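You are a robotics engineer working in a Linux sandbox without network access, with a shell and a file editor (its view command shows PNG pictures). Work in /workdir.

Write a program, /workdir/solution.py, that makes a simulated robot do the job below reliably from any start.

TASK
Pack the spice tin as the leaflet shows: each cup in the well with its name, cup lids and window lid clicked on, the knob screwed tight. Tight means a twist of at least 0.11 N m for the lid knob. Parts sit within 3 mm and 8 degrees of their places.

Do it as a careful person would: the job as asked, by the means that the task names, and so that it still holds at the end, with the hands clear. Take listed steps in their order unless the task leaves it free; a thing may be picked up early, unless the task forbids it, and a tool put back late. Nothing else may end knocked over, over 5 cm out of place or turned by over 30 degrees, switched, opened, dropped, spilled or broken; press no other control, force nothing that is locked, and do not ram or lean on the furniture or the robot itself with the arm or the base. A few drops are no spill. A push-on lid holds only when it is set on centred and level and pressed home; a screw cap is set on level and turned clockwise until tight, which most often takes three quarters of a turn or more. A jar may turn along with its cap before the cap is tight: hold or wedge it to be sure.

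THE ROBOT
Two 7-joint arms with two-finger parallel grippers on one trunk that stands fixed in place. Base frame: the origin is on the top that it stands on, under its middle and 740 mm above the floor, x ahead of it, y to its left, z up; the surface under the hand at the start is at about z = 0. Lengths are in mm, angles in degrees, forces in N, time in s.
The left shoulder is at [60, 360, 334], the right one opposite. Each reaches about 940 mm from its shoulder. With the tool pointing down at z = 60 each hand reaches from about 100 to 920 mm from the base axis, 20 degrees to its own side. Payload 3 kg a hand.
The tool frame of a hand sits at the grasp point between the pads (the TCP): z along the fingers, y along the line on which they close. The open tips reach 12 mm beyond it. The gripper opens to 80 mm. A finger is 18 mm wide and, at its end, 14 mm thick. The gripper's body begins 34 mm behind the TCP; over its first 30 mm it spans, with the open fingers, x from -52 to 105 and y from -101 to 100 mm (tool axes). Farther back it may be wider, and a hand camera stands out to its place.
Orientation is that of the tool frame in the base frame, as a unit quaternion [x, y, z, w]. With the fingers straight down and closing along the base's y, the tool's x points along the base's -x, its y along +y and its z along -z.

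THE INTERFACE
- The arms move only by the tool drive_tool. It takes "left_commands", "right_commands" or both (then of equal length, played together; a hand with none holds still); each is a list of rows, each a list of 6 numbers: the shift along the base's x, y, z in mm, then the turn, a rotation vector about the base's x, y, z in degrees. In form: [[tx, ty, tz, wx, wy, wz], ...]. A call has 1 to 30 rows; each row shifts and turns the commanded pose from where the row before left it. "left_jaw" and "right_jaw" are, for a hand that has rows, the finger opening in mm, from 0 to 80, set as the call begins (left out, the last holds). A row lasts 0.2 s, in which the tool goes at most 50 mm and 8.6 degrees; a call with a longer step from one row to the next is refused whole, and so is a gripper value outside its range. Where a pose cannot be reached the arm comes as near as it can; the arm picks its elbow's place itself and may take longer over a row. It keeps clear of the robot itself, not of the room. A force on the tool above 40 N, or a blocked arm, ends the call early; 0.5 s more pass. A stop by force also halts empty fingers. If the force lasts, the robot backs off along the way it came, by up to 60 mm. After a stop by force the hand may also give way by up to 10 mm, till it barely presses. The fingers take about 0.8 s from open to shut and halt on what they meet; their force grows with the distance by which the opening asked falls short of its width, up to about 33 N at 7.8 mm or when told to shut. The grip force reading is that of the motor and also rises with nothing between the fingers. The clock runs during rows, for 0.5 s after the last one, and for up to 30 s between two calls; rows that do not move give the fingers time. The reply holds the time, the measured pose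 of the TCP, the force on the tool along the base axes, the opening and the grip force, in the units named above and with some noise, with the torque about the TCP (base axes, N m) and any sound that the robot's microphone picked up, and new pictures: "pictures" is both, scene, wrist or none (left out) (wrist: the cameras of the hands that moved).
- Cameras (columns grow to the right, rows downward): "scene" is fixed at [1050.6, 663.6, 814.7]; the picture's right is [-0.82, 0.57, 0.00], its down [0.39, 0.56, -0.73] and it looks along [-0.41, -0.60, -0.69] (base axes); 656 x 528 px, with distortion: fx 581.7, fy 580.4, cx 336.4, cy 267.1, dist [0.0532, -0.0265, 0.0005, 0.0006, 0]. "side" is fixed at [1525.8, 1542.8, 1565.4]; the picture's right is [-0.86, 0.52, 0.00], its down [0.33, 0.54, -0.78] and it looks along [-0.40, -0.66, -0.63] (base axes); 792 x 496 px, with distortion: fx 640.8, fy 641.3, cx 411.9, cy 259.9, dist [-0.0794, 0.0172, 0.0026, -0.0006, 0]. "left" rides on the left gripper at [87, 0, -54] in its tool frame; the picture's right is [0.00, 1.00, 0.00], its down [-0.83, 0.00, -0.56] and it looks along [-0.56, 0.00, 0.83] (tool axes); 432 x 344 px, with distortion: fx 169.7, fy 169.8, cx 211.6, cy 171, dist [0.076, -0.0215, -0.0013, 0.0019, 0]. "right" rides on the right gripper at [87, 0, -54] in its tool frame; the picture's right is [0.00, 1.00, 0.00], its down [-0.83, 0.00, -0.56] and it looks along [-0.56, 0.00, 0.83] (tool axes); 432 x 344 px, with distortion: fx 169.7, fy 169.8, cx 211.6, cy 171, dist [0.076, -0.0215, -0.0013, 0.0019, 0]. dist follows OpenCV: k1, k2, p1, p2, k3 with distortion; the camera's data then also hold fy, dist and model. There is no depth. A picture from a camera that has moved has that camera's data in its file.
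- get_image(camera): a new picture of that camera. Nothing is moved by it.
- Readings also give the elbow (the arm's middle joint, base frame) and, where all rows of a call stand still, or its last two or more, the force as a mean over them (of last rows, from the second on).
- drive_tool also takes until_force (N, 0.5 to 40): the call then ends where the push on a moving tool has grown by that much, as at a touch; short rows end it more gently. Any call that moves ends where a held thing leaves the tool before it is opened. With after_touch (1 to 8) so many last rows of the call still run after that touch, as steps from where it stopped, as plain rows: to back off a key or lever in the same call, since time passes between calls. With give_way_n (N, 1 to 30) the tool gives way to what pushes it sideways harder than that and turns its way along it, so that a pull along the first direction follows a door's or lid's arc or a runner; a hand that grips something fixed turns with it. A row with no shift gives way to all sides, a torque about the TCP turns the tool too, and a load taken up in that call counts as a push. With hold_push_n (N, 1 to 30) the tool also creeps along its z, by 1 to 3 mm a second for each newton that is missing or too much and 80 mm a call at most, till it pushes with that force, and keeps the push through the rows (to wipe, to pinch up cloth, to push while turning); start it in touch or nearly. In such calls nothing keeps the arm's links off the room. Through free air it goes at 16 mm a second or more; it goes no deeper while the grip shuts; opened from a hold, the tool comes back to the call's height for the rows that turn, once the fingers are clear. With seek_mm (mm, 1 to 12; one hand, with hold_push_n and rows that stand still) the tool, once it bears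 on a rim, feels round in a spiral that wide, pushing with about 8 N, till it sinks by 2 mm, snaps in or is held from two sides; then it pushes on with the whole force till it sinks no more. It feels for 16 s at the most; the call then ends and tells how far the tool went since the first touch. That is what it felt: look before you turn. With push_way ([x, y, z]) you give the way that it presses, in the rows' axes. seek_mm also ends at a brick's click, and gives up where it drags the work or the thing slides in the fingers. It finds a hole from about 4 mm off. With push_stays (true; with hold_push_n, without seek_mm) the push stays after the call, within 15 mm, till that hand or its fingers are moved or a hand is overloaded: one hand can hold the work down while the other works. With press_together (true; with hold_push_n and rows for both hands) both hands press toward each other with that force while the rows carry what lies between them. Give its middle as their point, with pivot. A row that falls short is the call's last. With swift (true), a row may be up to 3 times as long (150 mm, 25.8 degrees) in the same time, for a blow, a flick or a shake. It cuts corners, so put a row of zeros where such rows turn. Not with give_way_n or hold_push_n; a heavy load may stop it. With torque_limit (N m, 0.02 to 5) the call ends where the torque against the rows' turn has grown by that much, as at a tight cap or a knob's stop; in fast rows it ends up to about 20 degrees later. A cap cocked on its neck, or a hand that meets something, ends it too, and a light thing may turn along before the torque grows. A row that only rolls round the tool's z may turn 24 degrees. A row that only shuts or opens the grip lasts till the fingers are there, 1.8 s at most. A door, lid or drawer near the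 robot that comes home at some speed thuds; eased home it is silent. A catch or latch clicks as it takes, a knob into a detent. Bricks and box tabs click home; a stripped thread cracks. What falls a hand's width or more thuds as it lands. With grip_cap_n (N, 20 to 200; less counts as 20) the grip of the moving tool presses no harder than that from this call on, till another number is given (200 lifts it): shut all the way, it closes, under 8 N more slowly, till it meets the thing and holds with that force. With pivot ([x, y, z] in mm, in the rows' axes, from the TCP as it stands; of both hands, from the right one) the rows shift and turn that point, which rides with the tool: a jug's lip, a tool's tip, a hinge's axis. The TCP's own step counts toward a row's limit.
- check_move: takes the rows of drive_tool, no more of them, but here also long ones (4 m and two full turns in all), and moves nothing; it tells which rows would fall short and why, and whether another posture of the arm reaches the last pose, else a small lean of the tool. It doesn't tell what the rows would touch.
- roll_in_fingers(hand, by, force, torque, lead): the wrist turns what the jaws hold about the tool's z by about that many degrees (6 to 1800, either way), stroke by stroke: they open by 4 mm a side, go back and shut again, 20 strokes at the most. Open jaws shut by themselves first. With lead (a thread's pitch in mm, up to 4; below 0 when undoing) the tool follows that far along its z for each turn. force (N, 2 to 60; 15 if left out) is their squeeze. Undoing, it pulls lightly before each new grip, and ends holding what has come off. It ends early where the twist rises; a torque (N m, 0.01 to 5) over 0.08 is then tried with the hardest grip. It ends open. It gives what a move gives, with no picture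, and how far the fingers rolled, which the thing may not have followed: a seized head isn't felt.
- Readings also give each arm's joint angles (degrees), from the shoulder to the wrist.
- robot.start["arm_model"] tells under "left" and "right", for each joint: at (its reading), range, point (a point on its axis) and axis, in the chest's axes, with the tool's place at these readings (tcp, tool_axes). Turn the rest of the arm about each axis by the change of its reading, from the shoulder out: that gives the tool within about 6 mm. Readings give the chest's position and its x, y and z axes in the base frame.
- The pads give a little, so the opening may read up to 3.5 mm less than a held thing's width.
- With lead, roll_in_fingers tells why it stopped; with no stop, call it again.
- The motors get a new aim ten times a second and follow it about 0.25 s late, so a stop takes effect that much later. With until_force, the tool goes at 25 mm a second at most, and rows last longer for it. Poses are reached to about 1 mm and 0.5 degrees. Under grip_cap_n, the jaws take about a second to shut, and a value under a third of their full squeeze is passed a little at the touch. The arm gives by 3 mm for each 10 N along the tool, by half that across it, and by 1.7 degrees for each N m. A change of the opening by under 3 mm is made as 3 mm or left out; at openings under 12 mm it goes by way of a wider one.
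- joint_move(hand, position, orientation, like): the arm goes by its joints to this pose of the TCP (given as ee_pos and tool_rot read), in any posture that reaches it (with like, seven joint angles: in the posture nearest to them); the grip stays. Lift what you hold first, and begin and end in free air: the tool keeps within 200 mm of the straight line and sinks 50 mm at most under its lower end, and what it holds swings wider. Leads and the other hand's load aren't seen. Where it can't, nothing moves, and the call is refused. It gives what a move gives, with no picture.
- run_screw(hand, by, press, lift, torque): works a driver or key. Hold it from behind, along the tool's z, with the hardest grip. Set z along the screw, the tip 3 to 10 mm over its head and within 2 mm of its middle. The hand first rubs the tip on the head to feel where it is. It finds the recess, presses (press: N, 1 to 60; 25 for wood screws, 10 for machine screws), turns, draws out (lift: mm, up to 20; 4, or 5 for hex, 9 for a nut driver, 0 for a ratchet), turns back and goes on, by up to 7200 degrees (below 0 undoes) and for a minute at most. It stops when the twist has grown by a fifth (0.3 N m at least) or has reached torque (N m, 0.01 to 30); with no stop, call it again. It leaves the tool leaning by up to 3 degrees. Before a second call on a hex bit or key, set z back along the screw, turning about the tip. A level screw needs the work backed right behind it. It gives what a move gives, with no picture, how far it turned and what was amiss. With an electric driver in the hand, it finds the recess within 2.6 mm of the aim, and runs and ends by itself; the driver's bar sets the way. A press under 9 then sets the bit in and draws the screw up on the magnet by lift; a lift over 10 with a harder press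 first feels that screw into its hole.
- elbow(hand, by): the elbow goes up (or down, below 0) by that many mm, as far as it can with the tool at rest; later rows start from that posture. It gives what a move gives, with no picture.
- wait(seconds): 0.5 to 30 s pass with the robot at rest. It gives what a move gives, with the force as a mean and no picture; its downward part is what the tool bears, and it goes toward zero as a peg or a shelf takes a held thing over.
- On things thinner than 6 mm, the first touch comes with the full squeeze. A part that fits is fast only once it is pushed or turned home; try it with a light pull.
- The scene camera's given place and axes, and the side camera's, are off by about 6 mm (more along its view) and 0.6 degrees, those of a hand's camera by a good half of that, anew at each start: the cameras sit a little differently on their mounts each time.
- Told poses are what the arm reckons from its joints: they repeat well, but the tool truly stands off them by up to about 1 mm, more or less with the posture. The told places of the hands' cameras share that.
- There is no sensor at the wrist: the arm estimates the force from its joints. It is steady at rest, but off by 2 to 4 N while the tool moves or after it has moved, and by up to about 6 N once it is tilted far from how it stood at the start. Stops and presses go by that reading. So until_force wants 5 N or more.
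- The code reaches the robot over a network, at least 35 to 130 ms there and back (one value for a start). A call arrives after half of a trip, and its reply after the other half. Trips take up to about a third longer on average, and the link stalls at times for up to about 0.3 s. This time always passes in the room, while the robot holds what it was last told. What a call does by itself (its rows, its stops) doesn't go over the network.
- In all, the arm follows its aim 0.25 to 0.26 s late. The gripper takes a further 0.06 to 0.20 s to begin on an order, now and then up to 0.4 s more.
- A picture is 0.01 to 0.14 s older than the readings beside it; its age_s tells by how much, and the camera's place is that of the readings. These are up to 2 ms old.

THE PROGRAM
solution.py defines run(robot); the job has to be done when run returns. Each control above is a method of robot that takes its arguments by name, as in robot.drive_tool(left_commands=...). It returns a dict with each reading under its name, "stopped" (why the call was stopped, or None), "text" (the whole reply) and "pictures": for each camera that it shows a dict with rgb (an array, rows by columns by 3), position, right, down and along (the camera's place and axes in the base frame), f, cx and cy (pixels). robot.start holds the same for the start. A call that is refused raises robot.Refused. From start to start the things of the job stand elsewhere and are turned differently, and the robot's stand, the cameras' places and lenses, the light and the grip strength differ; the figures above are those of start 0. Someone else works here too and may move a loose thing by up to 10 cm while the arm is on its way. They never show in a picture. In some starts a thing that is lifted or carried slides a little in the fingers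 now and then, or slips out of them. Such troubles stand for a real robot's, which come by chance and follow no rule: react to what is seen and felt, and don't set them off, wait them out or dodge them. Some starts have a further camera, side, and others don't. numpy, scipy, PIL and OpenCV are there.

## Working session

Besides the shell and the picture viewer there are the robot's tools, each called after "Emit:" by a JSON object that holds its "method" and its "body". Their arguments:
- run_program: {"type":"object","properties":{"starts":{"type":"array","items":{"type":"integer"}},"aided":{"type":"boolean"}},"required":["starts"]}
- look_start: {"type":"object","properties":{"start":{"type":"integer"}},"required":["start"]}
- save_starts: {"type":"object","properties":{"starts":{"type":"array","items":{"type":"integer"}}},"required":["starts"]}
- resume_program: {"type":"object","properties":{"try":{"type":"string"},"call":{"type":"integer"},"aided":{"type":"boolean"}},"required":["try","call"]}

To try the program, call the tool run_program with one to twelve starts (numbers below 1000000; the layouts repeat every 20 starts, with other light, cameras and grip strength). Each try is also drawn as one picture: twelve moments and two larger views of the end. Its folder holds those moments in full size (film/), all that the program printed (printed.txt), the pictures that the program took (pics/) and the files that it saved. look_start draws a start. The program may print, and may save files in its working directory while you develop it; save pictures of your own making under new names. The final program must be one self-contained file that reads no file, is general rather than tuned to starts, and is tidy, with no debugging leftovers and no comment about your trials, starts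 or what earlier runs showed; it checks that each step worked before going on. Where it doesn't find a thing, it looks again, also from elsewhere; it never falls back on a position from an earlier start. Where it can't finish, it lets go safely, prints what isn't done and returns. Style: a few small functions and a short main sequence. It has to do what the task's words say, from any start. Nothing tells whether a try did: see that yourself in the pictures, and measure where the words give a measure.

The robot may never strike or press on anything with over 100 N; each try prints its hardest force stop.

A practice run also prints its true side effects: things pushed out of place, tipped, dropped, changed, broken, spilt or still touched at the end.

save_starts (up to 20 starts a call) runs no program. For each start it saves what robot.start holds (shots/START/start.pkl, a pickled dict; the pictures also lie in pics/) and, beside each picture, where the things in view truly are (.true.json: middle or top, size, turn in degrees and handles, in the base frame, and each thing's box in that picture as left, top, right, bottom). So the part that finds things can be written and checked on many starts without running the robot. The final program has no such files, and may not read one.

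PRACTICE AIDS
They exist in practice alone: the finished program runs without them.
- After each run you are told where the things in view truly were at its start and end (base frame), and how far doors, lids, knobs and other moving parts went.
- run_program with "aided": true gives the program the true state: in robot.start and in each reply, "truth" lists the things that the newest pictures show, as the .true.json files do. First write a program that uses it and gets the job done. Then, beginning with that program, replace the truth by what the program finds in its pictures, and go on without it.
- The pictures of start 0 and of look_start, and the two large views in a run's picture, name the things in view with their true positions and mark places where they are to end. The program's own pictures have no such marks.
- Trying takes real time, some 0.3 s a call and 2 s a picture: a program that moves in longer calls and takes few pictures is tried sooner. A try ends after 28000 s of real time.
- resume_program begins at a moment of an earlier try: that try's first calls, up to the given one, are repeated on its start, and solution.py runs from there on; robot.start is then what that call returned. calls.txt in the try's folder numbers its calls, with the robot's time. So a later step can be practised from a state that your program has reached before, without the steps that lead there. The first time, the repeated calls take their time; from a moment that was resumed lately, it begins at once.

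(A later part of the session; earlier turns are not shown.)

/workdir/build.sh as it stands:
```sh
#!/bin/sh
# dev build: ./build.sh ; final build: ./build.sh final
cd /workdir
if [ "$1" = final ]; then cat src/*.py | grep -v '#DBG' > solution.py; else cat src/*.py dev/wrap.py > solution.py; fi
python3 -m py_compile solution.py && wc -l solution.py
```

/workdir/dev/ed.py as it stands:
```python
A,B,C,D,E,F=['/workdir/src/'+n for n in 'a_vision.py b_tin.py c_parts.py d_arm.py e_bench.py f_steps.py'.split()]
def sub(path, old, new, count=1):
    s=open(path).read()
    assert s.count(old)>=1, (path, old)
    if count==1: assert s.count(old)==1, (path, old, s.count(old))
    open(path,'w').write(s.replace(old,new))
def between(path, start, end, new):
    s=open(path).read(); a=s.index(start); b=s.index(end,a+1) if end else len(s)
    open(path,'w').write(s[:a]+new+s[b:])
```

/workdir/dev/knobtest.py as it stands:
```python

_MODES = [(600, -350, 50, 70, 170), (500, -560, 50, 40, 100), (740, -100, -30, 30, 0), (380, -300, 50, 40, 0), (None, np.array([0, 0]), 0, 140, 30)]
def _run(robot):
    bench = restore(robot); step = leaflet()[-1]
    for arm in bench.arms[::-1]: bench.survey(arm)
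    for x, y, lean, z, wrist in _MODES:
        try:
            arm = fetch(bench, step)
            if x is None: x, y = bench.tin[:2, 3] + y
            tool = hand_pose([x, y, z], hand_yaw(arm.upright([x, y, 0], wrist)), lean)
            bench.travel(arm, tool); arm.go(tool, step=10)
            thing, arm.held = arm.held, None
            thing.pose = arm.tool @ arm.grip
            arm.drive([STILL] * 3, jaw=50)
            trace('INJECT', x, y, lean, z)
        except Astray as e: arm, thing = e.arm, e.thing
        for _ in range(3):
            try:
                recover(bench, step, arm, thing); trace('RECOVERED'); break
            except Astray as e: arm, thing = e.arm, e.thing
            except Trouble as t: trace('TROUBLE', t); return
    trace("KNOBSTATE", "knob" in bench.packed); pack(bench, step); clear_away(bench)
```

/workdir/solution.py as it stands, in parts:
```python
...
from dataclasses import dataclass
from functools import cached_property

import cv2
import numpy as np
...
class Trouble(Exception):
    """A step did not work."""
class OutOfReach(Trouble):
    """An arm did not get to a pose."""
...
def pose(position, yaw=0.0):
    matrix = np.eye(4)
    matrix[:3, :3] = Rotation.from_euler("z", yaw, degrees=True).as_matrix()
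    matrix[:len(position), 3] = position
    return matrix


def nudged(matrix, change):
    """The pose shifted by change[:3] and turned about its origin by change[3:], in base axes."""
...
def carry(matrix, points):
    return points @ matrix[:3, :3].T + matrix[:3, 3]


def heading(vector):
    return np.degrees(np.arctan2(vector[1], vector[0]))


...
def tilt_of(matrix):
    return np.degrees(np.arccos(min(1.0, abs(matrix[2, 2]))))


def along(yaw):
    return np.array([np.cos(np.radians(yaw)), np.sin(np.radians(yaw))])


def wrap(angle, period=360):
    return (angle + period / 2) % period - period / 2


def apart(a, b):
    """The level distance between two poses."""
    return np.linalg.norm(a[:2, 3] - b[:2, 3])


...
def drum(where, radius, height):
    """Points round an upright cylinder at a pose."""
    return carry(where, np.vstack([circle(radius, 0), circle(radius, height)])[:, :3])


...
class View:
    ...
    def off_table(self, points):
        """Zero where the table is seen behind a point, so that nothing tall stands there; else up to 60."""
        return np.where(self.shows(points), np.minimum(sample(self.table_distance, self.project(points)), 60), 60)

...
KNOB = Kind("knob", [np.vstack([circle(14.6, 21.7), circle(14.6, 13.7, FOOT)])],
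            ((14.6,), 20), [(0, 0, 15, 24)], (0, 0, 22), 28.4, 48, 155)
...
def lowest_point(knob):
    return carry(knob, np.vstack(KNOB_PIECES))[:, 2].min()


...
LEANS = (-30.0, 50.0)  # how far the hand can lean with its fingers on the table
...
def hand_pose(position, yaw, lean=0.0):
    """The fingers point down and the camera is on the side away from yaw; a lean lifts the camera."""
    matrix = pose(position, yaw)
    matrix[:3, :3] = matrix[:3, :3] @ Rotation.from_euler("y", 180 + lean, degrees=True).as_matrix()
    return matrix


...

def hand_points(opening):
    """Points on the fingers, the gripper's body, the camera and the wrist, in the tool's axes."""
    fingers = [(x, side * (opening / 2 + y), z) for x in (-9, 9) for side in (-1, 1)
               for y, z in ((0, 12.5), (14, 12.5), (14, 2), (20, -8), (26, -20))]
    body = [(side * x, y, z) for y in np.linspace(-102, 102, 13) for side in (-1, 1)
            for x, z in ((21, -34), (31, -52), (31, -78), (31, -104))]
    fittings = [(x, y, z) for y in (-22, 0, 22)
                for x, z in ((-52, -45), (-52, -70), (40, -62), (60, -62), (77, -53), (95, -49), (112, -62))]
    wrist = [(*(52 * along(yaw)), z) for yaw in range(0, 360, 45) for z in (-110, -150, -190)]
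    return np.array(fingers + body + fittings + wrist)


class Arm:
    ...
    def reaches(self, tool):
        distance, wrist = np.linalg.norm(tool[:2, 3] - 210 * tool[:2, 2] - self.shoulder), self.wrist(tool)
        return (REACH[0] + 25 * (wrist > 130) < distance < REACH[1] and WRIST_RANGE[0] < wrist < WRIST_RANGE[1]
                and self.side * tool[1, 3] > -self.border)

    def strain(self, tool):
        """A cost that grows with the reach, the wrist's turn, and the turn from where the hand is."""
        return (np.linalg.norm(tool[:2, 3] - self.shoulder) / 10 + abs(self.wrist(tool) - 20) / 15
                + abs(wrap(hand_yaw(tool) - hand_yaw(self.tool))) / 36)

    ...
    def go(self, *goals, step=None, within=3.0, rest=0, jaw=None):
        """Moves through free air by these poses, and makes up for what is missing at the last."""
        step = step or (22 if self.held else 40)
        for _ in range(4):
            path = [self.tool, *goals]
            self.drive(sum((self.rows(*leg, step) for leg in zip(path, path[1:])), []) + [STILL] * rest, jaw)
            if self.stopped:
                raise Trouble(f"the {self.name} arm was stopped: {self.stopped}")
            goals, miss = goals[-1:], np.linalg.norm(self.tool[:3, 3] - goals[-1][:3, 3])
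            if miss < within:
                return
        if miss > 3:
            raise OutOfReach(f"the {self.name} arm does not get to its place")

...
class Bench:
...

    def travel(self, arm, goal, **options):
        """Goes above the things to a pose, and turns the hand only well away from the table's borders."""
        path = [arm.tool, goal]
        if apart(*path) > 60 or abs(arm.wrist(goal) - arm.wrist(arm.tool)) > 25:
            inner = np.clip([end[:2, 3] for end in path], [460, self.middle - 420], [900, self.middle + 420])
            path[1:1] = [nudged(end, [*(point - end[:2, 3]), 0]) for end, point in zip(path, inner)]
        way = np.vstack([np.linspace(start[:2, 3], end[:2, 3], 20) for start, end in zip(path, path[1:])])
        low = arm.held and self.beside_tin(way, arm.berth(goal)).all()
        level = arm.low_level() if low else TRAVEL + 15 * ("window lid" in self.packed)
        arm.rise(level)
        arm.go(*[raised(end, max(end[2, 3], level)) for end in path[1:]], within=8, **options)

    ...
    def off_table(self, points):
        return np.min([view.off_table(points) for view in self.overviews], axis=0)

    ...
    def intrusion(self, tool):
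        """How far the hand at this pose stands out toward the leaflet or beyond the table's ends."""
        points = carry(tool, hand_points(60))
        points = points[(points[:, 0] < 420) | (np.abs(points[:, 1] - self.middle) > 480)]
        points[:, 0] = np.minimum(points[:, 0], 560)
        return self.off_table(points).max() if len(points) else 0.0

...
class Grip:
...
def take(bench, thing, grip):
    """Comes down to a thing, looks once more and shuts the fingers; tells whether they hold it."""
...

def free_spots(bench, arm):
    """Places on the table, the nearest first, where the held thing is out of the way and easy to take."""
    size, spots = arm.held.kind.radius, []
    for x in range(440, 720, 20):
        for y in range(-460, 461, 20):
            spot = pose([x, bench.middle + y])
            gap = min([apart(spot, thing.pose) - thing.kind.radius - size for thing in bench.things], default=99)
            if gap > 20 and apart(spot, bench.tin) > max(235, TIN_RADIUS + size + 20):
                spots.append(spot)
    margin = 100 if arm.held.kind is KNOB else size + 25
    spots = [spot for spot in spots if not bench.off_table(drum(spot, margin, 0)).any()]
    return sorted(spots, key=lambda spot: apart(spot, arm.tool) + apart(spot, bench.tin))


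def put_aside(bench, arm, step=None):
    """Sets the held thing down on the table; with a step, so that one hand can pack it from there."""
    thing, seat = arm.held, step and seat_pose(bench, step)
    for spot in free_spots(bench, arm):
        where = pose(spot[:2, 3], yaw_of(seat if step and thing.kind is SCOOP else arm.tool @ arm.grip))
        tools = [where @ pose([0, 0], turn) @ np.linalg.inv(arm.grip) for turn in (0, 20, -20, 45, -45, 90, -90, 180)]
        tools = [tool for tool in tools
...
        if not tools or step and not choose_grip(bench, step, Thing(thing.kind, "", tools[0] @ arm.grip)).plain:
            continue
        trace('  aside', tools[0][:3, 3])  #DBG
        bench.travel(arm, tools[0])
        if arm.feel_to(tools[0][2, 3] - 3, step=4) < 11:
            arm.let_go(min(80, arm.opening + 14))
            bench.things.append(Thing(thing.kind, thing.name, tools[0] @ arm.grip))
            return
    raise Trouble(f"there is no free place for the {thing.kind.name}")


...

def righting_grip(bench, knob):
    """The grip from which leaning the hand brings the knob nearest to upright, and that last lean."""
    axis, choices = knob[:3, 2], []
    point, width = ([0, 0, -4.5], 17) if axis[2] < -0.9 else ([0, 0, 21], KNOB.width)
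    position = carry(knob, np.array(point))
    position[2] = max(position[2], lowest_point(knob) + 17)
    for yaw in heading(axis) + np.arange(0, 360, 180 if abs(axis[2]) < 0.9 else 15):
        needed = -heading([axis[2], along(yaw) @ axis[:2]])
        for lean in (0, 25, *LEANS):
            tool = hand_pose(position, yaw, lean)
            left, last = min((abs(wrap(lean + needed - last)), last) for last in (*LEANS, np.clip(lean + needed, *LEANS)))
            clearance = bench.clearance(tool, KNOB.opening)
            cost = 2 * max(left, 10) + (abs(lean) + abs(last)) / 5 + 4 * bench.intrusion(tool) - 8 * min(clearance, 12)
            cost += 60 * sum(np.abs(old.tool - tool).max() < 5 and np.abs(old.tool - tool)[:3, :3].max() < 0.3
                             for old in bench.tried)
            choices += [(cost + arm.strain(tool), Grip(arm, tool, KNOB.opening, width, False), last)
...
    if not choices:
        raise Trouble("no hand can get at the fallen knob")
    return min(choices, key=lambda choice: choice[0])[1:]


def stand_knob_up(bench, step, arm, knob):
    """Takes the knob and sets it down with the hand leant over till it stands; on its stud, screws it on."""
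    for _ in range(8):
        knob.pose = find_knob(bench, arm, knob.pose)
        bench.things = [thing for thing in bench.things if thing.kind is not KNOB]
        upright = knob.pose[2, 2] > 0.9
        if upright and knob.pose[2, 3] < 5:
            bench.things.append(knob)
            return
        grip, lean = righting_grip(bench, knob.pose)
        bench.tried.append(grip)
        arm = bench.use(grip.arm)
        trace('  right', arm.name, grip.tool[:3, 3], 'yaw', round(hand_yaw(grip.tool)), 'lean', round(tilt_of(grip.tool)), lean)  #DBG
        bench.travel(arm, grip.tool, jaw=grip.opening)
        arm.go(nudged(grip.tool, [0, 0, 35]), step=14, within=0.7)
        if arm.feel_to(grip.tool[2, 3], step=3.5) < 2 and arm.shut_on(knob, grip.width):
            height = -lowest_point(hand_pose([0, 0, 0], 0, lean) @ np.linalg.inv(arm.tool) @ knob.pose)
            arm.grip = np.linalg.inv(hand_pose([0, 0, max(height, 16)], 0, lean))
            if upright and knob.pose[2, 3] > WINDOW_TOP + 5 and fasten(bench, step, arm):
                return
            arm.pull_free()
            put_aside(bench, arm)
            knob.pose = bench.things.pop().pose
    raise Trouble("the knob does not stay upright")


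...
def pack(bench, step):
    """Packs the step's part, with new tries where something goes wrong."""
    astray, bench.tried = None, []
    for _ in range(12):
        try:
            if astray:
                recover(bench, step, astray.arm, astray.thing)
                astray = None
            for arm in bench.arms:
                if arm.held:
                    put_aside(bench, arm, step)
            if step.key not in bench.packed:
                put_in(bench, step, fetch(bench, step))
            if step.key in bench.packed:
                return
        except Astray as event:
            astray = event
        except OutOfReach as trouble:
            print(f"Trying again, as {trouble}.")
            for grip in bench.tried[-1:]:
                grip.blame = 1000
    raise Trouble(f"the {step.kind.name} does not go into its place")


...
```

View /workdir/runs/038_start44/film.png

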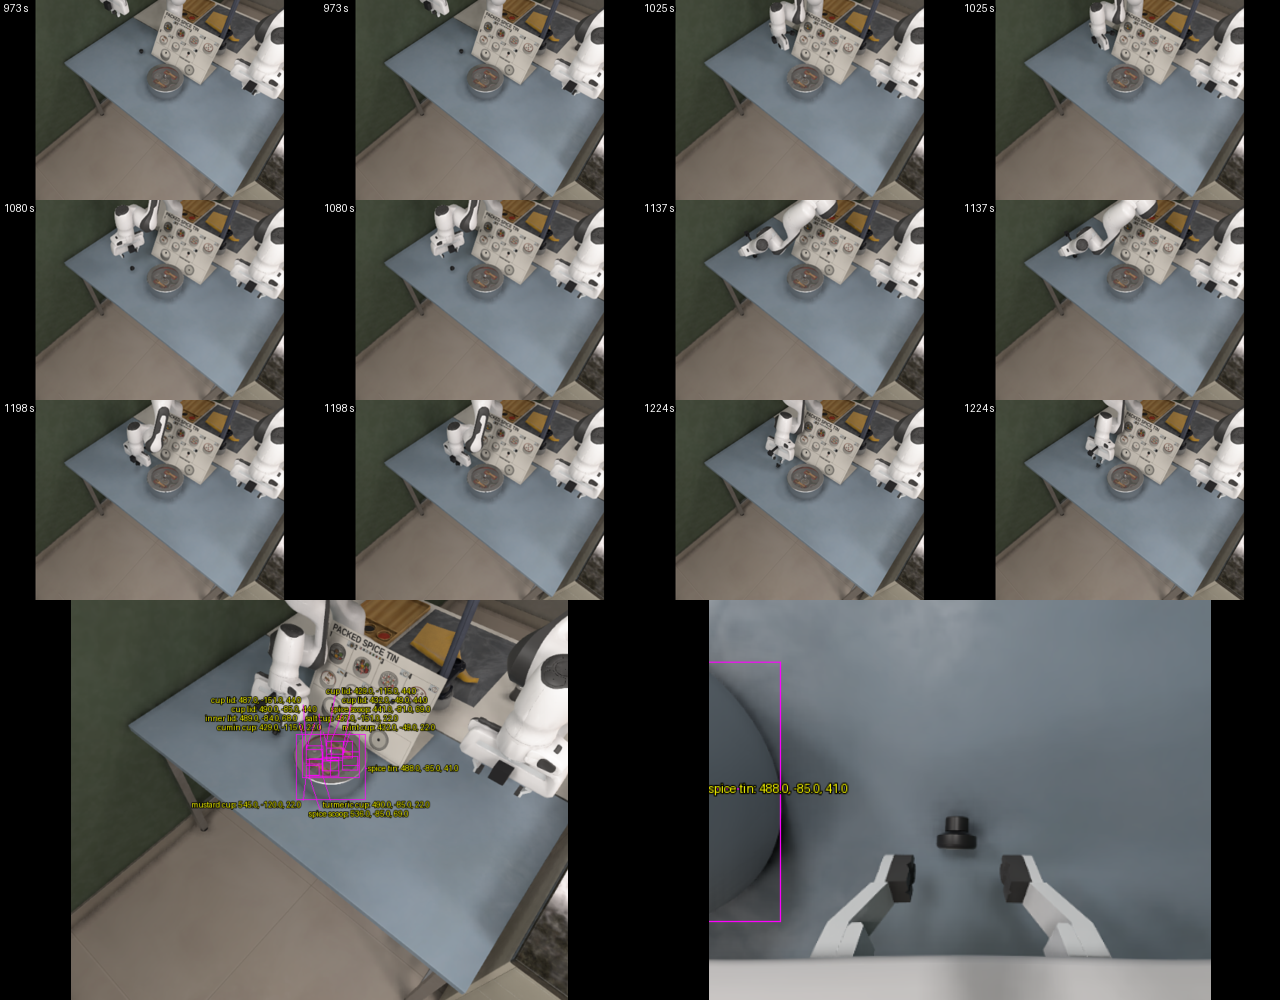

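```bash
cd /workdir/dev && python3 - <<'EOF'
from ed import *
between(F,'def righting_grip','def stand_knob_up','''def righting_grip(bench, knob):
    """The grip from which leaning the hand brings the knob nearest to upright, and that last lean."""
    axis, choices = knob[:3, 2], []
    point, width = ([0, 0, -4.5], 17) if axis[2] < -0.9 else ([0, 0, 21], KNOB.width)
    position = carry(knob, np.array(point))
    position[2] = max(position[2], lowest_point(knob) + 17)
    for yaw, lean in product(heading(axis) + np.arange(0, 360, 180 if abs(axis[2]) < 0.9 else 15), (0, 25, *LEANS)):
        tool, wanted = hand_pose(position, yaw, lean), lean - heading([axis[2], along(yaw) @ axis[:2]])
        miss, last = min((abs(wrap(wanted - last)), last) for last in (*LEANS, np.clip(wanted, *LEANS)))
        clearance = bench.clearance(tool, KNOB.opening)
        cost = 2 * max(miss, 10) + (abs(lean) + abs(last)) / 5 + 4 * bench.intrusion(tool) - 8 * min(clearance, 12)
        cost += 300 * (lean != 0 and not bench.in_the_open(wrist_point(tool)))
        cost += sum(5 * old.blame for old in bench.tried if np.abs(old.tool - tool)[:3, :3].max() < 0.3
                    and apart(old.tool, tool) < 5)
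        choices += [(cost + arm.strain(tool), Grip(arm, tool, KNOB.opening, width, False), last)
                    for arm in bench.arms if arm.reaches(tool) and clearance > 1]
    if not choices:
        raise Trouble("no hand can get at the fallen knob")
    return min(choices, key=lambda choice: choice[0])[1:]


''')
sub(A,'from functools import cached_property\n','from functools import cached_property\nfrom itertools import product\n')
sub(D,'def hand_points(','''def wrist_point(tool):
    return tool[:2, 3] - 210 * tool[:2, 2]


def hand_points(''')
sub(D,'np.linalg.norm(tool[:2, 3] - 210 * tool[:2, 2] - self.shoulder)','np.linalg.norm(wrist_point(tool) - self.shoulder)')
sub(E,'''    def travel(self, arm, goal''','''    def inward(self, point):
        """The nearest point that is well away from the leaflet and the table's ends."""
        return np.clip(point, [460, self.middle - 420], [900, self.middle + 420])

    def in_the_open(self, point):
        return (self.inward(point) == point).all()

    def travel(self, arm, goal''')
sub(E,'''            inner = np.clip([end[:2, 3] for end in path], [460, self.middle - 420], [900, self.middle + 420])
            path[1:1] = [nudged(end, [*(point - end[:2, 3]), 0]) for end, point in zip(path, inner)]
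''','''            path[1:1] = [nudged(end, [*(self.inward(end[:2, 3]) - end[:2, 3]), 0]) for end in path]
''')
between(F,'def free_spots','def put_aside','''def free_spots(bench, arm):
    """Places on the table, the nearest first, where the held thing is out of the way and easy to take."""
    size = arm.held.kind.radius
    nearest, margin = (560, 100) if arm.held.kind is KNOB else (440, size + 25)

    def free(spot):
        gap = min([apart(spot, thing.pose) - thing.kind.radius - size for thing in bench.things], default=99)
        return gap > 20 and apart(spot, bench.tin) > 235 and not bench.off_table(drum(spot, margin, 0)).any()

    spots = [pose([x, bench.middle + y]) for x in range(nearest, 720, 20) for y in range(-460, 461, 20)]
    return sorted(filter(free, spots), key=lambda spot: apart(spot, arm.tool) + apart(spot, bench.tin))


''')
sub(F,'''        tools = [tool for tool in tools
                 if arm.reaches(tool) and bench.clearance(tool, 80) > 8 and bench.intrusion(tool) < 10]
''','''        tools = [tool for tool in tools if arm.reaches(tool) and bench.clearance(tool, 80) > 8
                 and bench.intrusion(tool) < 10 and (tilt_of(tool) < 10 or bench.in_the_open(wrist_point(tool)))]
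''')
sub(D,'''raise Trouble(f"the {self.name} arm was stopped: {self.stopped}")''','''raise OutOfReach(f"the {self.name} arm was stopped on its way")''')
sub(F,'''    astray, bench.tried = None, []
''','''    astray, hindrances, bench.tried = None, 0, []
''')
sub(F,'''        except OutOfReach as trouble:
            print(f"Trying again, as {trouble}.")
''','''        except OutOfReach as trouble:
            hindrances += 1
            if hindrances > 3:
                raise
            print(f"Trying another way, as {trouble}.")
''')
EOF
cd /workdir && sed -i 's/^_MODES = .*/_MODES = [(500, -560, 50, 40, 100), (740, -100, -30, 30, 0), (400, -350, 0, 70, 0), (400, -350, 40, 40, 0), (None, np.array([0, 0]), 0, 140, 30)]/' dev/knobtest.py && ./build.sh && cat dev/state44.py dev/knobtest.py >> solution.py
```

```text
1609 solution.py
```

Emit:
{"method": "resume_program", "body": {"try": "025_start44", "call": 635}}

```text
start 44: the program ran to its end; ended at 1494 s after 247 calls; force stops 0; side effects: none; picture: runs/039_start44/film.png
truly, at the start (base frame, mm): spice tin middle [487.0, -84.0, 41.0], turned 88.0 degrees; turmeric cup middle [665.0, -601.0, 18.0], turned 41.0 degrees; chilli cup middle [447.0, -523.0, 18.0], turned 15.0 degrees; mint cup middle [713.0, -231.0, 18.0], turned -178.0 degrees; cumin cup middle [674.0, -343.0, 18.0], turned 14.0 degrees; salt cup middle [709.0, -88.0, 18.0], turned -138.0 degrees; mustard cup middle [675.0, -459.0, 18.0], turned -13.0 degrees; rock salt cup middle [552.0, -525.0, 18.0], turned 33.0 degrees; inner lid middle [520.0, -335.0, 10.0], turned 90.0 degrees; spice scoop middle [651.0, -222.0, 7.0], turned 94.0 degrees; spice scoop middle [649.0, 20.0, 7.0], turned 97.0 degrees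; cup lid middle [728.0, 12.0, 10.0], turned 106.0 degrees; cup lid middle [589.0, 413.0, 10.0], turned -68.0 degrees; cup lid middle [683.0, 185.0, 10.0], turned 74.0 degrees; cup lid middle [627.0, 327.0, 10.0], turned -12.0 degrees; cup lid middle [693.0, 424.0, 10.0], turned 107.0 degrees
truly, at the end (base frame, mm): spice tin middle [488.0, -84.0, 41.0], turned 88.0 degrees; turmeric cup middle [489.0, -85.0, 22.0], turned -166.0 degrees; chilli cup middle [492.0, -18.0, 22.0], turned 100.0 degrees; mint cup middle [431.0, -49.0, 22.0], turned -63.0 degrees; cumin cup middle [428.0, -115.0, 22.0], turned -162.0 degrees; salt cup middle [487.0, -151.0, 22.0], turned -92.0 degrees; mustard cup middle [545.0, -120.0, 22.0], turned -89.0 degrees; rock salt cup middle [548.0, -53.0, 22.0], turned 60.0 degrees; inner lid middle [488.0, -84.0, 68.0], turned 88.0 degrees; spice scoop middle [441.0, -80.0, 69.0], turned 87.0 degrees; spice scoop middle [536.0, -84.0, 69.0], turned 88.0 degrees; cup lid middle [548.0, -53.0, 44.0], turned -177.0 degrees; cup lid middle [431.0, -49.0, 44.0], turned 41.0 degrees; cup lid middle [489.0, -85.0, 44.0], turned 131.0 degrees; cup lid middle [487.0, -151.0, 44.0], turned -75.0 degrees; cup lid middle [428.0, -115.0, 44.0], turned -92.0 degrees
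[36 p11 1034s] INJECT 500 -560 50 40
[45 p15 1048s] KNOB [ 511. -520.    0.] (array([ 514.5, -518.5,   21.7]), array([ 0.,  0., -1.])) 0.64
[63 p19 1081s] KNOB [ 572.2 -337.6    0. ] (array([ 562.1, -342.6,   14.6]), array([0.9, 0.5, 0. ])) 0.56
[81 p23 1114s] KNOB [ 571.  -336.5    0. ] (array([ 574. , -333.5,    0. ]), array([0., 0., 1.])) 0.79
[81 p23 1114s] RECOVERED
[93 p25 1137s] INJECT 740 -100 -30 30
[102 p29 1148s] KNOB [ 731.3 -109.     0. ] (array([ 745.8, -104.8,    7.8]), array([-0.9, -0.2,  0.4])) 0.69
[120 p33 1183s] KNOB [ 678.7 -227.9    0. ] (array([ 685.7, -224.9,    0. ]), array([0., 0., 1.])) 0.77
[120 p33 1183s] RECOVERED
[135 p35 1205s] INJECT 400 -350 0 70
[144 p39 1217s] KNOB [ 405.5 -340.7    0. ] (array([ 399. , -347.7,    7.8]), array([0.7, 0.6, 0.4])) 0.71
[163 p43 1251s] KNOB [ 554.1 -334.3    0. ] (array([ 557.1, -331.3,    0. ]), array([0., 0., 1.])) 0.79
[163 p43 1251s] RECOVERED
[178 p45 1272s] INJECT 400 -350 40 40
[187 p49 1284s] KNOB [ 392.  -353.1    0. ] (array([ 382.7, -350.6,    7.8]), array([0.9, 0. , 0.4])) 0.69
[206 p53 1318s] KNOB [ 557.3 -329.3    0. ] (array([ 560.8, -326.8,    0. ]), array([0., 0., 1.])) 0.78
[206 p53 1318s] RECOVERED
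[218 p55 1342s] INJECT 488.24956922253483 -83.50171968645427 0 140
[231 p61 1360s] KNOB [473.1 -89.2  86.7] (array([481.6, -86.7,  86.7]), array([0., 0., 1.])) 0.18
[237 p64 1368s] KNOB [484.1 -86.4 102.7] (array([488.6, -84.4, 102.7]), array([0., 0., 1.])) 0.62
[245 p64 1490s] RECOVERED
[245 p64 1490s] KNOBSTATE True
[247 p64 1494s] END 19
```

```bash
cd /workdir && cp -r src /tmp/src_ctx5_b && cp -r src dev/src_ctx5_b && ./build.sh && df -h /workdir | tail -1
```

```text
1609 solution.py
/dev/vda        252G  3.1G   79G   4% /
```

Emit:
{"method": "run_program", "body": {"starts": [46,47,48,49,50,51,52,53], "aided": true}}

```text
start 46: the program ran to its end; ended at 346 s after 191 calls; force stops 0; side effects: none; picture: runs/040_start46/film.png
truly, at the start (base frame, mm): spice tin middle [506.0, -84.0, 41.0], turned 86.0 degrees; turmeric cup middle [688.0, -381.0, 18.0], turned 64.0 degrees; chilli cup middle [682.0, -596.0, 18.0], turned -18.0 degrees; mint cup middle [732.0, -282.0, 18.0], turned 92.0 degrees; cumin cup middle [703.0, -99.0, 18.0], turned 166.0 degrees; salt cup middle [698.0, -175.0, 18.0], turned 90.0 degrees; mustard cup middle [726.0, -487.0, 18.0], turned -175.0 degrees; rock salt cup middle [461.0, -516.0, 18.0], turned -115.0 degrees; inner lid middle [509.0, -351.0, 10.0], turned 92.0 degrees; spice scoop middle [660.0, -261.0, 7.0], turned 75.0 degrees; spice scoop middle [651.0, 27.0, 7.0], turned 91.0 degrees; cup lid middle [714.0, -9.0, 10.0], turned 119.0 degrees; cup lid middle [725.0, 85.0, 10.0], turned -50.0 degrees; cup lid middle [675.0, 170.0, 10.0], turned 88.0 degrees; cup lid middle [709.0, 251.0, 10.0], turned 80.0 degrees; cup lid middle [573.0, 413.0, 10.0], turned -69.0 degrees
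truly, at the end (base frame, mm): spice tin middle [506.0, -84.0, 41.0], turned 86.0 degrees; turmeric cup middle [507.0, -84.0, 22.0], turned 70.0 degrees; chilli cup middle [510.0, -17.0, 22.0], turned 68.0 degrees; mint cup middle [450.0, -46.0, 22.0], turned -143.0 degrees; cumin cup middle [445.0, -112.0, 22.0], turned -29.0 degrees; salt cup middle [701.0, -183.0, 31.0], turned 70.0 degrees; mustard cup middle [726.0, -487.0, 18.0], turned -175.0 degrees; rock salt cup middle [461.0, -516.0, 18.0], turned -115.0 degrees; inner lid middle [509.0, -351.0, 10.0], turned 92.0 degrees; spice scoop middle [660.0, -261.0, 7.0], turned 75.0 degrees; spice scoop middle [651.0, 27.0, 7.0], turned 91.0 degrees; cup lid middle [714.0, -9.0, 10.0], turned 119.0 degrees; cup lid middle [725.0, 85.0, 10.0], turned -50.0 degrees; cup lid middle [675.0, 170.0, 10.0], turned 88.0 degrees; cup lid middle [709.0, 251.0, 10.0], turned 80.0 degrees; cup lid middle [573.0, 413.0, 10.0], turned -69.0 degrees
[164 p42 270s] SLIP salt [ 698.5 -175.3   86.2] 
[167 p43 273s] FELL [('salt cup', [701.0, -183.0, 31.0], 65, [-8.0, 69.0])] tin [505.4 -83.4]
[169 p44 277s] FELL [('salt cup', [701.0, -183.0, 31.0], 65, [-8.0, 69.0])] tin [505.4 -83.4]
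[171 p45 282s] FELL [('salt cup', [701.0, -183.0, 31.0], 65, [-8.0, 69.0])] tin [505.4 -83.4]
[174 p46 290s] FELL [('salt cup', [701.0, -183.0, 31.0], 65, [-8.0, 69.0])] tin [505.4 -83.4]
[181 p49 300s] FELL [('salt cup', [701.0, -183.0, 31.0], 65, [-8.0, 69.0])] tin [505.4 -83.4]
[181 p49 300s] FOUND [ 713.5 -193.4    7.9] tilt 27 0.46
[183 p50 324s] FELL [('salt cup', [701.0, -183.0, 31.0], 65, [-8.0, 69.0])] tin [505.4 -83.4]
[185 p51 329s] FELL [('salt cup', [701.0, -183.0, 31.0], 65, [-8.0, 69.0])] tin [505.4 -83.4]
[187 p52 333s] FELL [('salt cup', [701.0, -183.0, 31.0], 65, [-8.0, 69.0])] tin [505.4 -83.4]
[190 p53 342s] FELL [('salt cup', [701.0, -183.0, 31.0], 65, [-8.0, 69.0])] tin [505.4 -83.4]
Stopped: the cup that went astray is not to be found.
Not done: salt, mustard, rock salt, turmeric lid, chilli lid, mint lid, cumin lid, salt lid, mustard lid, rock salt lid, inner lid, first scoop, second scoop, window lid, knob
[191 p53 346s] END 4

start 47: the program ran to its end; ended at 1151 s after 684 calls; force stops 0; side effects: none; picture: runs/040_start47/film.png
truly, at the start (base frame, mm): spice tin middle [500.0, -81.0, 41.0], turned 93.0 degrees; turmeric cup middle [721.0, -406.0, 18.0], turned 6.0 degrees; chilli cup middle [396.0, -501.0, 18.0], turned 175.0 degrees; mint cup middle [692.0, -528.0, 18.0], turned -7.0 degrees; cumin cup middle [663.0, -53.0, 18.0], turned 58.0 degrees; salt cup middle [664.0, -154.0, 18.0], turned -101.0 degrees; mustard cup middle [538.0, -483.0, 18.0], turned 149.0 degrees; rock salt cup middle [620.0, -612.0, 18.0], turned -75.0 degrees; inner lid middle [510.0, -317.0, 10.0], turned 93.0 degrees; spice scoop middle [736.0, -52.0, 7.0], turned 106.0 degrees; spice scoop middle [652.0, 52.0, 7.0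], turned 89.0 degrees; cup lid middle [737.0, 239.0, 10.0], turned 19.0 degrees; cup lid middle [709.0, 49.0, 10.0], turned 170.0 degrees; cup lid middle [712.0, 130.0, 10.0], turned 174.0 degrees; cup lid middle [427.0, 322.0, 10.0], turned 106.0 degrees; cup lid middle [523.0, 405.0, 10.0], turned -53.0 degrees
truly, at the end (base frame, mm): spice tin middle [499.0, -81.0, 41.0], turned 93.0 degrees; turmeric cup middle [500.0, -81.0, 22.0], turned -11.0 degrees; chilli cup middle [496.0, -15.0, 22.0], turned -23.0 degrees; mint cup middle [439.0, -51.0, 22.0], turned 136.0 degrees; cumin cup middle [442.0, -116.0, 22.0], turned 109.0 degrees; salt cup middle [502.0, -146.0, 22.0], turned -140.0 degrees; mustard cup middle [559.0, -112.0, 22.0], turned 147.0 degrees; rock salt cup middle [556.0, -45.0, 22.0], turned -43.0 degrees; inner lid middle [500.0, -80.0, 68.0], turned 92.0 degrees; spice scoop middle [452.0, -84.0, 69.0], turned 93.0 degrees; spice scoop middle [549.0, -78.0, 69.0], turned 93.0 degrees; cup lid middle [439.0, -51.0, 44.0], turned -157.0 degrees; cup lid middle [500.0, -81.0, 44.0], turned 146.0 degrees; cup lid middle [496.0, -15.0, 44.0], turned 125.0 degrees; cup lid middle [442.0, -116.0, 44.0], turned -10.0 degrees; cup lid middle [559.0, -112.0, 44.0], turned -72.0 degrees
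[161 p43 262s] SLIP cumin [663.  -52.6 117.1] 
[164 p44 264s] FELL [('cumin cup', [677.0, -49.0, 18.0], 0, [0.0, 36.0])] tin [500.2 -80.6]
[225 p56 354s] SLIP mustard [ 537.8 -482.7   85.3] 
[228 p57 357s] FELL [('mustard cup', [541.0, -482.0, 18.0], 0, [0.0, 36.0])] tin [500.2 -80.9]
[297 p69 458s] SLIP cup lid [709.1  50.2  67.9] 
[300 p70 461s] FELL [('cup lid', [707.0, 47.0, 10.0], 0, [0.0, 20.0])] tin [499.7 -80.3]
[589 p106 868s] FELL [('spice scoop', [550.0, -78.0, 69.0], 0, [62.0, 75.0])] tin [500. -80.]
[589 p106 868s] FOUND [549.7 -77.4  62.6] tilt 2 0.74
[684 p119 1151s] END 19

start 48: the program ran to its end; ended at 1024 s after 603 calls; force stops 0; side effects: none; picture: runs/040_start48/film.png
truly, at the start (base frame, mm): spice tin middle [515.0, -191.0, 41.0], turned 90.0 degrees; turmeric cup middle [663.0, -454.0, 18.0], turned 9.0 degrees; chilli cup middle [700.0, -550.0, 18.0], turned 123.0 degrees; mint cup middle [726.0, -366.0, 18.0], turned 77.0 degrees; cumin cup middle [670.0, -217.0, 18.0], turned 81.0 degrees; salt cup middle [756.0, -209.0, 18.0], turned 134.0 degrees; mustard cup middle [603.0, -630.0, 18.0], turned -96.0 degrees; rock salt cup middle [714.0, -675.0, 18.0], turned 49.0 degrees; inner lid middle [456.0, -446.0, 10.0], turned -3.0 degrees; spice scoop middle [661.0, -343.0, 7.0], turned 105.0 degrees; spice scoop middle [649.0, -60.0, 7.0], turned 82.0 degrees; cup lid middle [731.0, -100.0, 10.0], turned 91.0 degrees; cup lid middle [714.0, -27.0, 10.0], turned 93.0 degrees; cup lid middle [733.0, 61.0, 10.0], turned -1.0 degrees; cup lid middle [715.0, 164.0, 10.0], turned -67.0 degrees; cup lid middle [712.0, 250.0, 10.0], turned -28.0 degrees
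truly, at the end (base frame, mm): spice tin middle [514.0, -191.0, 41.0], turned 90.0 degrees; turmeric cup middle [515.0, -191.0, 22.0], turned 29.0 degrees; chilli cup middle [514.0, -124.0, 22.0], turned -157.0 degrees; mint cup middle [457.0, -157.0, 22.0], turned -153.0 degrees; cumin cup middle [456.0, -225.0, 22.0], turned -91.0 degrees; salt cup middle [514.0, -257.0, 22.0], turned 12.0 degrees; mustard cup middle [572.0, -225.0, 22.0], turned -116.0 degrees; rock salt cup middle [573.0, -158.0, 22.0], turned 68.0 degrees; inner lid middle [516.0, -190.0, 68.0], turned -90.0 degrees; spice scoop middle [468.0, -190.0, 69.0], turned 91.0 degrees; spice scoop middle [564.0, -189.0, 69.0], turned 90.0 degrees; cup lid middle [515.0, -191.0, 44.0], turned 71.0 degrees; cup lid middle [514.0, -124.0, 44.0], turned 143.0 degrees; cup lid middle [457.0, -157.0, 44.0], turned -170.0 degrees; cup lid middle [456.0, -225.0, 44.0], turned -178.0 degrees; cup lid middle [573.0, -158.0, 44.0], turned 33.0 degrees
[603 p101 1024s] END 19

start 49: the program ran to its end; ended at 1138 s after 652 calls; force stops 0; side effects: none; picture: runs/040_start49/film.png
truly, at the start (base frame, mm): spice tin middle [507.0, -88.0, 41.0], turned 92.0 degrees; turmeric cup middle [538.0, -622.0, 18.0], turned -36.0 degrees; chilli cup middle [368.0, -538.0, 18.0], turned 64.0 degrees; mint cup middle [744.0, -250.0, 18.0], turned -156.0 degrees; cumin cup middle [717.0, -92.0, 18.0], turned -73.0 degrees; salt cup middle [731.0, -173.0, 18.0], turned 88.0 degrees; mustard cup middle [558.0, -509.0, 18.0], turned 22.0 degrees; rock salt cup middle [670.0, -586.0, 18.0], turned -145.0 degrees; inner lid middle [504.0, -331.0, 10.0], turned 98.0 degrees; spice scoop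 middle [663.0, -274.0, 7.0], turned 93.0 degrees; spice scoop middle [653.0, 22.0, 7.0], turned 98.0 degrees; cup lid middle [732.0, -13.0, 10.0], turned -171.0 degrees; cup lid middle [660.0, 120.0, 10.0], turned 94.0 degrees; cup lid middle [739.0, 181.0, 10.0], turned -164.0 degrees; cup lid middle [656.0, 282.0, 10.0], turned 27.0 degrees; cup lid middle [667.0, 434.0, 10.0], turned -162.0 degrees
truly, at the end (base frame, mm): spice tin middle [507.0, -88.0, 41.0], turned 92.0 degrees; turmeric cup middle [508.0, -88.0, 22.0], turned -54.0 degrees; chilli cup middle [506.0, -21.0, 22.0], turned -173.0 degrees; mint cup middle [448.0, -56.0, 22.0], turned -53.0 degrees; cumin cup middle [450.0, -122.0, 22.0], turned -2.0 degrees; salt cup middle [508.0, -154.0, 22.0], turned 139.0 degrees; mustard cup middle [566.0, -118.0, 22.0], turned -17.0 degrees; rock salt cup middle [564.0, -52.0, 22.0], turned -133.0 degrees; inner lid middle [507.0, -86.0, 68.0], turned 92.0 degrees; spice scoop middle [459.0, -88.0, 69.0], turned 93.0 degrees; spice scoop middle [556.0, -82.0, 69.0], turned 93.0 degrees; cup lid middle [508.0, -88.0, 44.0], turned 110.0 degrees; cup lid middle [506.0, -21.0, 44.0], turned 45.0 degrees; cup lid middle [448.0, -56.0, 44.0], turned 30.0 degrees; cup lid middle [450.0, -122.0, 44.0], turned -91.0 degrees; cup lid middle [564.0, -52.0, 44.0], turned -109.0 degrees
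[639 p105 1001s] AGAIN knob
[652 p106 1138s] END 19

start 50: the program ran to its end; ended at 1300 s after 796 calls; force stops 0; side effects: none; picture: runs/040_start50/film.png
truly, at the start (base frame, mm): spice tin middle [503.0, -87.0, 41.0], turned 86.0 degrees; turmeric cup middle [718.0, -479.0, 18.0], turned -173.0 degrees; chilli cup middle [631.0, -483.0, 18.0], turned 174.0 degrees; mint cup middle [695.0, -270.0, 18.0], turned 79.0 degrees; cumin cup middle [725.0, -75.0, 18.0], turned 90.0 degrees; salt cup middle [723.0, -191.0, 18.0], turned 82.0 degrees; mustard cup middle [649.0, -355.0, 18.0], turned -20.0 degrees; rock salt cup middle [517.0, -561.0, 18.0], turned -76.0 degrees; inner lid middle [479.0, -346.0, 10.0], turned 92.0 degrees; spice scoop middle [658.0, -133.0, 7.0], turned 75.0 degrees; spice scoop middle [657.0, 18.0, 7.0], turned 82.0 degrees; cup lid middle [727.0, 42.0, 10.0], turned 79.0 degrees; cup lid middle [718.0, 134.0, 10.0], turned 111.0 degrees; cup lid middle [693.0, 233.0, 10.0], turned 109.0 degrees; cup lid middle [696.0, 360.0, 10.0], turned -118.0 degrees; cup lid middle [531.0, 411.0, 10.0], turned 113.0 degrees
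truly, at the end (base frame, mm): spice tin middle [503.0, -88.0, 41.0], turned 86.0 degrees; turmeric cup middle [504.0, -88.0, 22.0], turned -159.0 degrees; chilli cup middle [508.0, -22.0, 22.0], turned -89.0 degrees; mint cup middle [447.0, -51.0, 22.0], turned -165.0 degrees; cumin cup middle [443.0, -118.0, 22.0], turned -114.0 degrees; salt cup middle [500.0, -154.0, 22.0], turned 127.0 degrees; mustard cup middle [558.0, -126.0, 22.0], turned -136.0 degrees; rock salt cup middle [563.0, -58.0, 22.0], turned -49.0 degrees; inner lid middle [504.0, -88.0, 68.0], turned 85.0 degrees; spice scoop middle [457.0, -82.0, 71.0], turned 85.0 degrees; spice scoop middle [553.0, -92.0, 69.0], turned 85.0 degrees; cup lid middle [563.0, -58.0, 44.0], turned 145.0 degrees; cup lid middle [504.0, -88.0, 44.0], turned 178.0 degrees; cup lid middle [508.0, -22.0, 44.0], turned -160.0 degrees; cup lid middle [443.0, -118.0, 44.0], turned 108.0 degrees; cup lid middle [500.0, -154.0, 44.0], turned 69.0 degrees
[197 p47 305s] SLIP mustard [ 644.7 -275.8   85.6] 
[200 p48 308s] FELL [('mustard cup', [670.0, -269.0, 18.0], 0, [0.0, 36.0])] tin [503.5 -87.6]
[620 p103 914s] SLIP scoop [ 702.8 -229.4   32.8] 
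[623 p104 918s] FELL [('spice scoop', [708.0, -211.0, 9.0], 90, [-3.0, 20.0])] tin [504.3 -88.2]
[733 p132 1072s] SLIP window lid [518.9 162.8  83.4] 
[736 p133 1075s] FELL [] tin [504.  -87.5]
[796 p141 1300s] END 19

start 51: the program ran to its end; ended at 1077 s after 645 calls; force stops 0; side effects: none; picture: runs/040_start51/film.png
truly, at the start (base frame, mm): spice tin middle [502.0, -88.0, 41.0], turned 92.0 degrees; turmeric cup middle [712.0, -394.0, 18.0], turned -5.0 degrees; chilli cup middle [719.0, -610.0, 18.0], turned -122.0 degrees; mint cup middle [710.0, -307.0, 18.0], turned 111.0 degrees; cumin cup middle [678.0, -96.0, 18.0], turned 92.0 degrees; salt cup middle [708.0, -197.0, 18.0], turned 122.0 degrees; mustard cup middle [535.0, -504.0, 18.0], turned 8.0 degrees; rock salt cup middle [623.0, -524.0, 18.0], turned 8.0 degrees; inner lid middle [515.0, -323.0, 10.0], turned 87.0 degrees; spice scoop middle [648.0, -214.0, 7.0], turned 90.0 degrees; spice scoop middle [659.0, 90.0, 7.0], turned 93.0 degrees; cup lid middle [720.0, -2.0, 10.0], turned 88.0 degrees; cup lid middle [725.0, 91.0, 10.0], turned 90.0 degrees; cup lid middle [681.0, 232.0, 10.0], turned -148.0 degrees; cup lid middle [730.0, 411.0, 10.0], turned -88.0 degrees; cup lid middle [600.0, 339.0, 10.0], turned -76.0 degrees
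truly, at the end (base frame, mm): spice tin middle [503.0, -89.0, 41.0], turned 92.0 degrees; turmeric cup middle [504.0, -89.0, 22.0], turned -72.0 degrees; chilli cup middle [500.0, -24.0, 22.0], turned -30.0 degrees; mint cup middle [444.0, -58.0, 22.0], turned -117.0 degrees; cumin cup middle [447.0, -123.0, 22.0], turned 124.0 degrees; salt cup middle [505.0, -155.0, 22.0], turned 173.0 degrees; mustard cup middle [561.0, -120.0, 22.0], turned -30.0 degrees; rock salt cup middle [560.0, -53.0, 22.0], turned 31.0 degrees; inner lid middle [504.0, -88.0, 68.0], turned 94.0 degrees; spice scoop middle [552.0, -85.0, 69.0], turned 93.0 degrees; spice scoop middle [457.0, -91.0, 69.0], turned 94.0 degrees; cup lid middle [504.0, -89.0, 44.0], turned 10.0 degrees; cup lid middle [500.0, -24.0, 44.0], turned 42.0 degrees; cup lid middle [447.0, -123.0, 44.0], turned 93.0 degrees; cup lid middle [560.0, -53.0, 44.0], turned -126.0 degrees; cup lid middle [444.0, -58.0, 44.0], turned 97.0 degrees
[645 p108 1077s] END 19

start 52: the program ran to its end; ended at 1200 s after 688 calls; force stops 0; side effects: none; picture: runs/040_start52/film.png
truly, at the start (base frame, mm): spice tin middle [501.0, -97.0, 41.0], turned -179.0 degrees; turmeric cup middle [704.0, -343.0, 18.0], turned 87.0 degrees; chilli cup middle [665.0, -518.0, 18.0], turned 45.0 degrees; mint cup middle [694.0, -272.0, 18.0], turned 1.0 degrees; cumin cup middle [714.0, -88.0, 18.0], turned -35.0 degrees; salt cup middle [718.0, -198.0, 18.0], turned -104.0 degrees; mustard cup middle [729.0, -424.0, 18.0], turned 174.0 degrees; rock salt cup middle [286.0, -433.0, 18.0], turned -89.0 degrees; inner lid middle [520.0, -335.0, 10.0], turned 90.0 degrees; spice scoop middle [644.0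, -217.0, 7.0], turned 90.0 degrees; spice scoop middle [650.0, -51.0, 7.0], turned 89.0 degrees; cup lid middle [711.0, 5.0, 10.0], turned 86.0 degrees; cup lid middle [721.0, 78.0, 10.0], turned 95.0 degrees; cup lid middle [712.0, 157.0, 10.0], turned 83.0 degrees; cup lid middle [695.0, 251.0, 10.0], turned -153.0 degrees; cup lid middle [673.0, 363.0, 10.0], turned 31.0 degrees
truly, at the end (base frame, mm): spice tin middle [501.0, -97.0, 41.0], turned -179.0 degrees; turmeric cup middle [502.0, -97.0, 22.0], turned 28.0 degrees; chilli cup middle [434.0, -98.0, 22.0], turned -143.0 degrees; mint cup middle [468.0, -155.0, 22.0], turned 71.0 degrees; cumin cup middle [534.0, -154.0, 22.0], turned -133.0 degrees; salt cup middle [568.0, -96.0, 22.0], turned -132.0 degrees; mustard cup middle [533.0, -39.0, 22.0], turned -146.0 degrees; rock salt cup middle [466.0, -39.0, 22.0], turned 63.0 degrees; inner lid middle [501.0, -97.0, 68.0], turned -180.0 degrees; spice scoop middle [501.0, -144.0, 69.0], turned -180.0 degrees; spice scoop middle [501.0, -49.0, 69.0], turned -179.0 degrees; cup lid middle [502.0, -97.0, 44.0], turned 37.0 degrees; cup lid middle [434.0, -98.0, 44.0], turned -44.0 degrees; cup lid middle [468.0, -155.0, 44.0], turned 3.0 degrees; cup lid middle [534.0, -154.0, 44.0], turned 178.0 degrees; cup lid middle [568.0, -96.0, 44.0], turned 52.0 degrees
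[688 p123 1200s] END 19

start 53: the program ran to its end; ended at 991 s after 582 calls; force stops 0; side effects: none; picture: runs/040_start53/film.png
truly, at the start (base frame, mm): spice tin middle [499.0, -89.0, 41.0], turned 98.0 degrees; turmeric cup middle [661.0, -333.0, 18.0], turned 82.0 degrees; chilli cup middle [719.0, -567.0, 18.0], turned -137.0 degrees; mint cup middle [721.0, -256.0, 18.0], turned 87.0 degrees; cumin cup middle [684.0, -81.0, 18.0], turned 80.0 degrees; salt cup middle [704.0, -173.0, 18.0], turned 92.0 degrees; mustard cup middle [695.0, -466.0, 18.0], turned -9.0 degrees; rock salt cup middle [547.0, -610.0, 18.0], turned -22.0 degrees; inner lid middle [477.0, -351.0, 10.0], turned 102.0 degrees; spice scoop middle [650.0, -232.0, 7.0], turned 92.0 degrees; spice scoop middle [648.0, 94.0, 7.0], turned 92.0 degrees; cup lid middle [706.0, 7.0, 10.0], turned 101.0 degrees; cup lid middle [709.0, 96.0, 10.0], turned 4.0 degrees; cup lid middle [700.0, 244.0, 10.0], turned -105.0 degrees; cup lid middle [598.0, 329.0, 10.0], turned -179.0 degrees; cup lid middle [713.0, 355.0, 10.0], turned 41.0 degrees
truly, at the end (base frame, mm): spice tin middle [500.0, -90.0, 41.0], turned 98.0 degrees; turmeric cup middle [501.0, -89.0, 22.0], turned 40.0 degrees; chilli cup middle [490.0, -23.0, 22.0], turned -49.0 degrees; mint cup middle [438.0, -64.0, 22.0], turned -166.0 degrees; cumin cup middle [448.0, -132.0, 22.0], turned 148.0 degrees; salt cup middle [510.0, -156.0, 22.0], turned 160.0 degrees; mustard cup middle [561.0, -114.0, 22.0], turned -41.0 degrees; rock salt cup middle [551.0, -47.0, 22.0], turned 26.0 degrees; inner lid middle [500.0, -90.0, 68.0], turned 98.0 degrees; spice scoop middle [548.0, -82.0,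 69.0], turned 98.0 degrees; spice scoop middle [454.0, -96.0, 69.0], turned 98.0 degrees; cup lid middle [501.0, -89.0, 44.0], turned 117.0 degrees; cup lid middle [490.0, -23.0, 44.0], turned 168.0 degrees; cup lid middle [448.0, -132.0, 44.0], turned 141.0 degrees; cup lid middle [551.0, -47.0, 44.0], turned -119.0 degrees; cup lid middle [561.0, -114.0, 44.0], turned 39.0 degrees
[582 p99 991s] END 19
```

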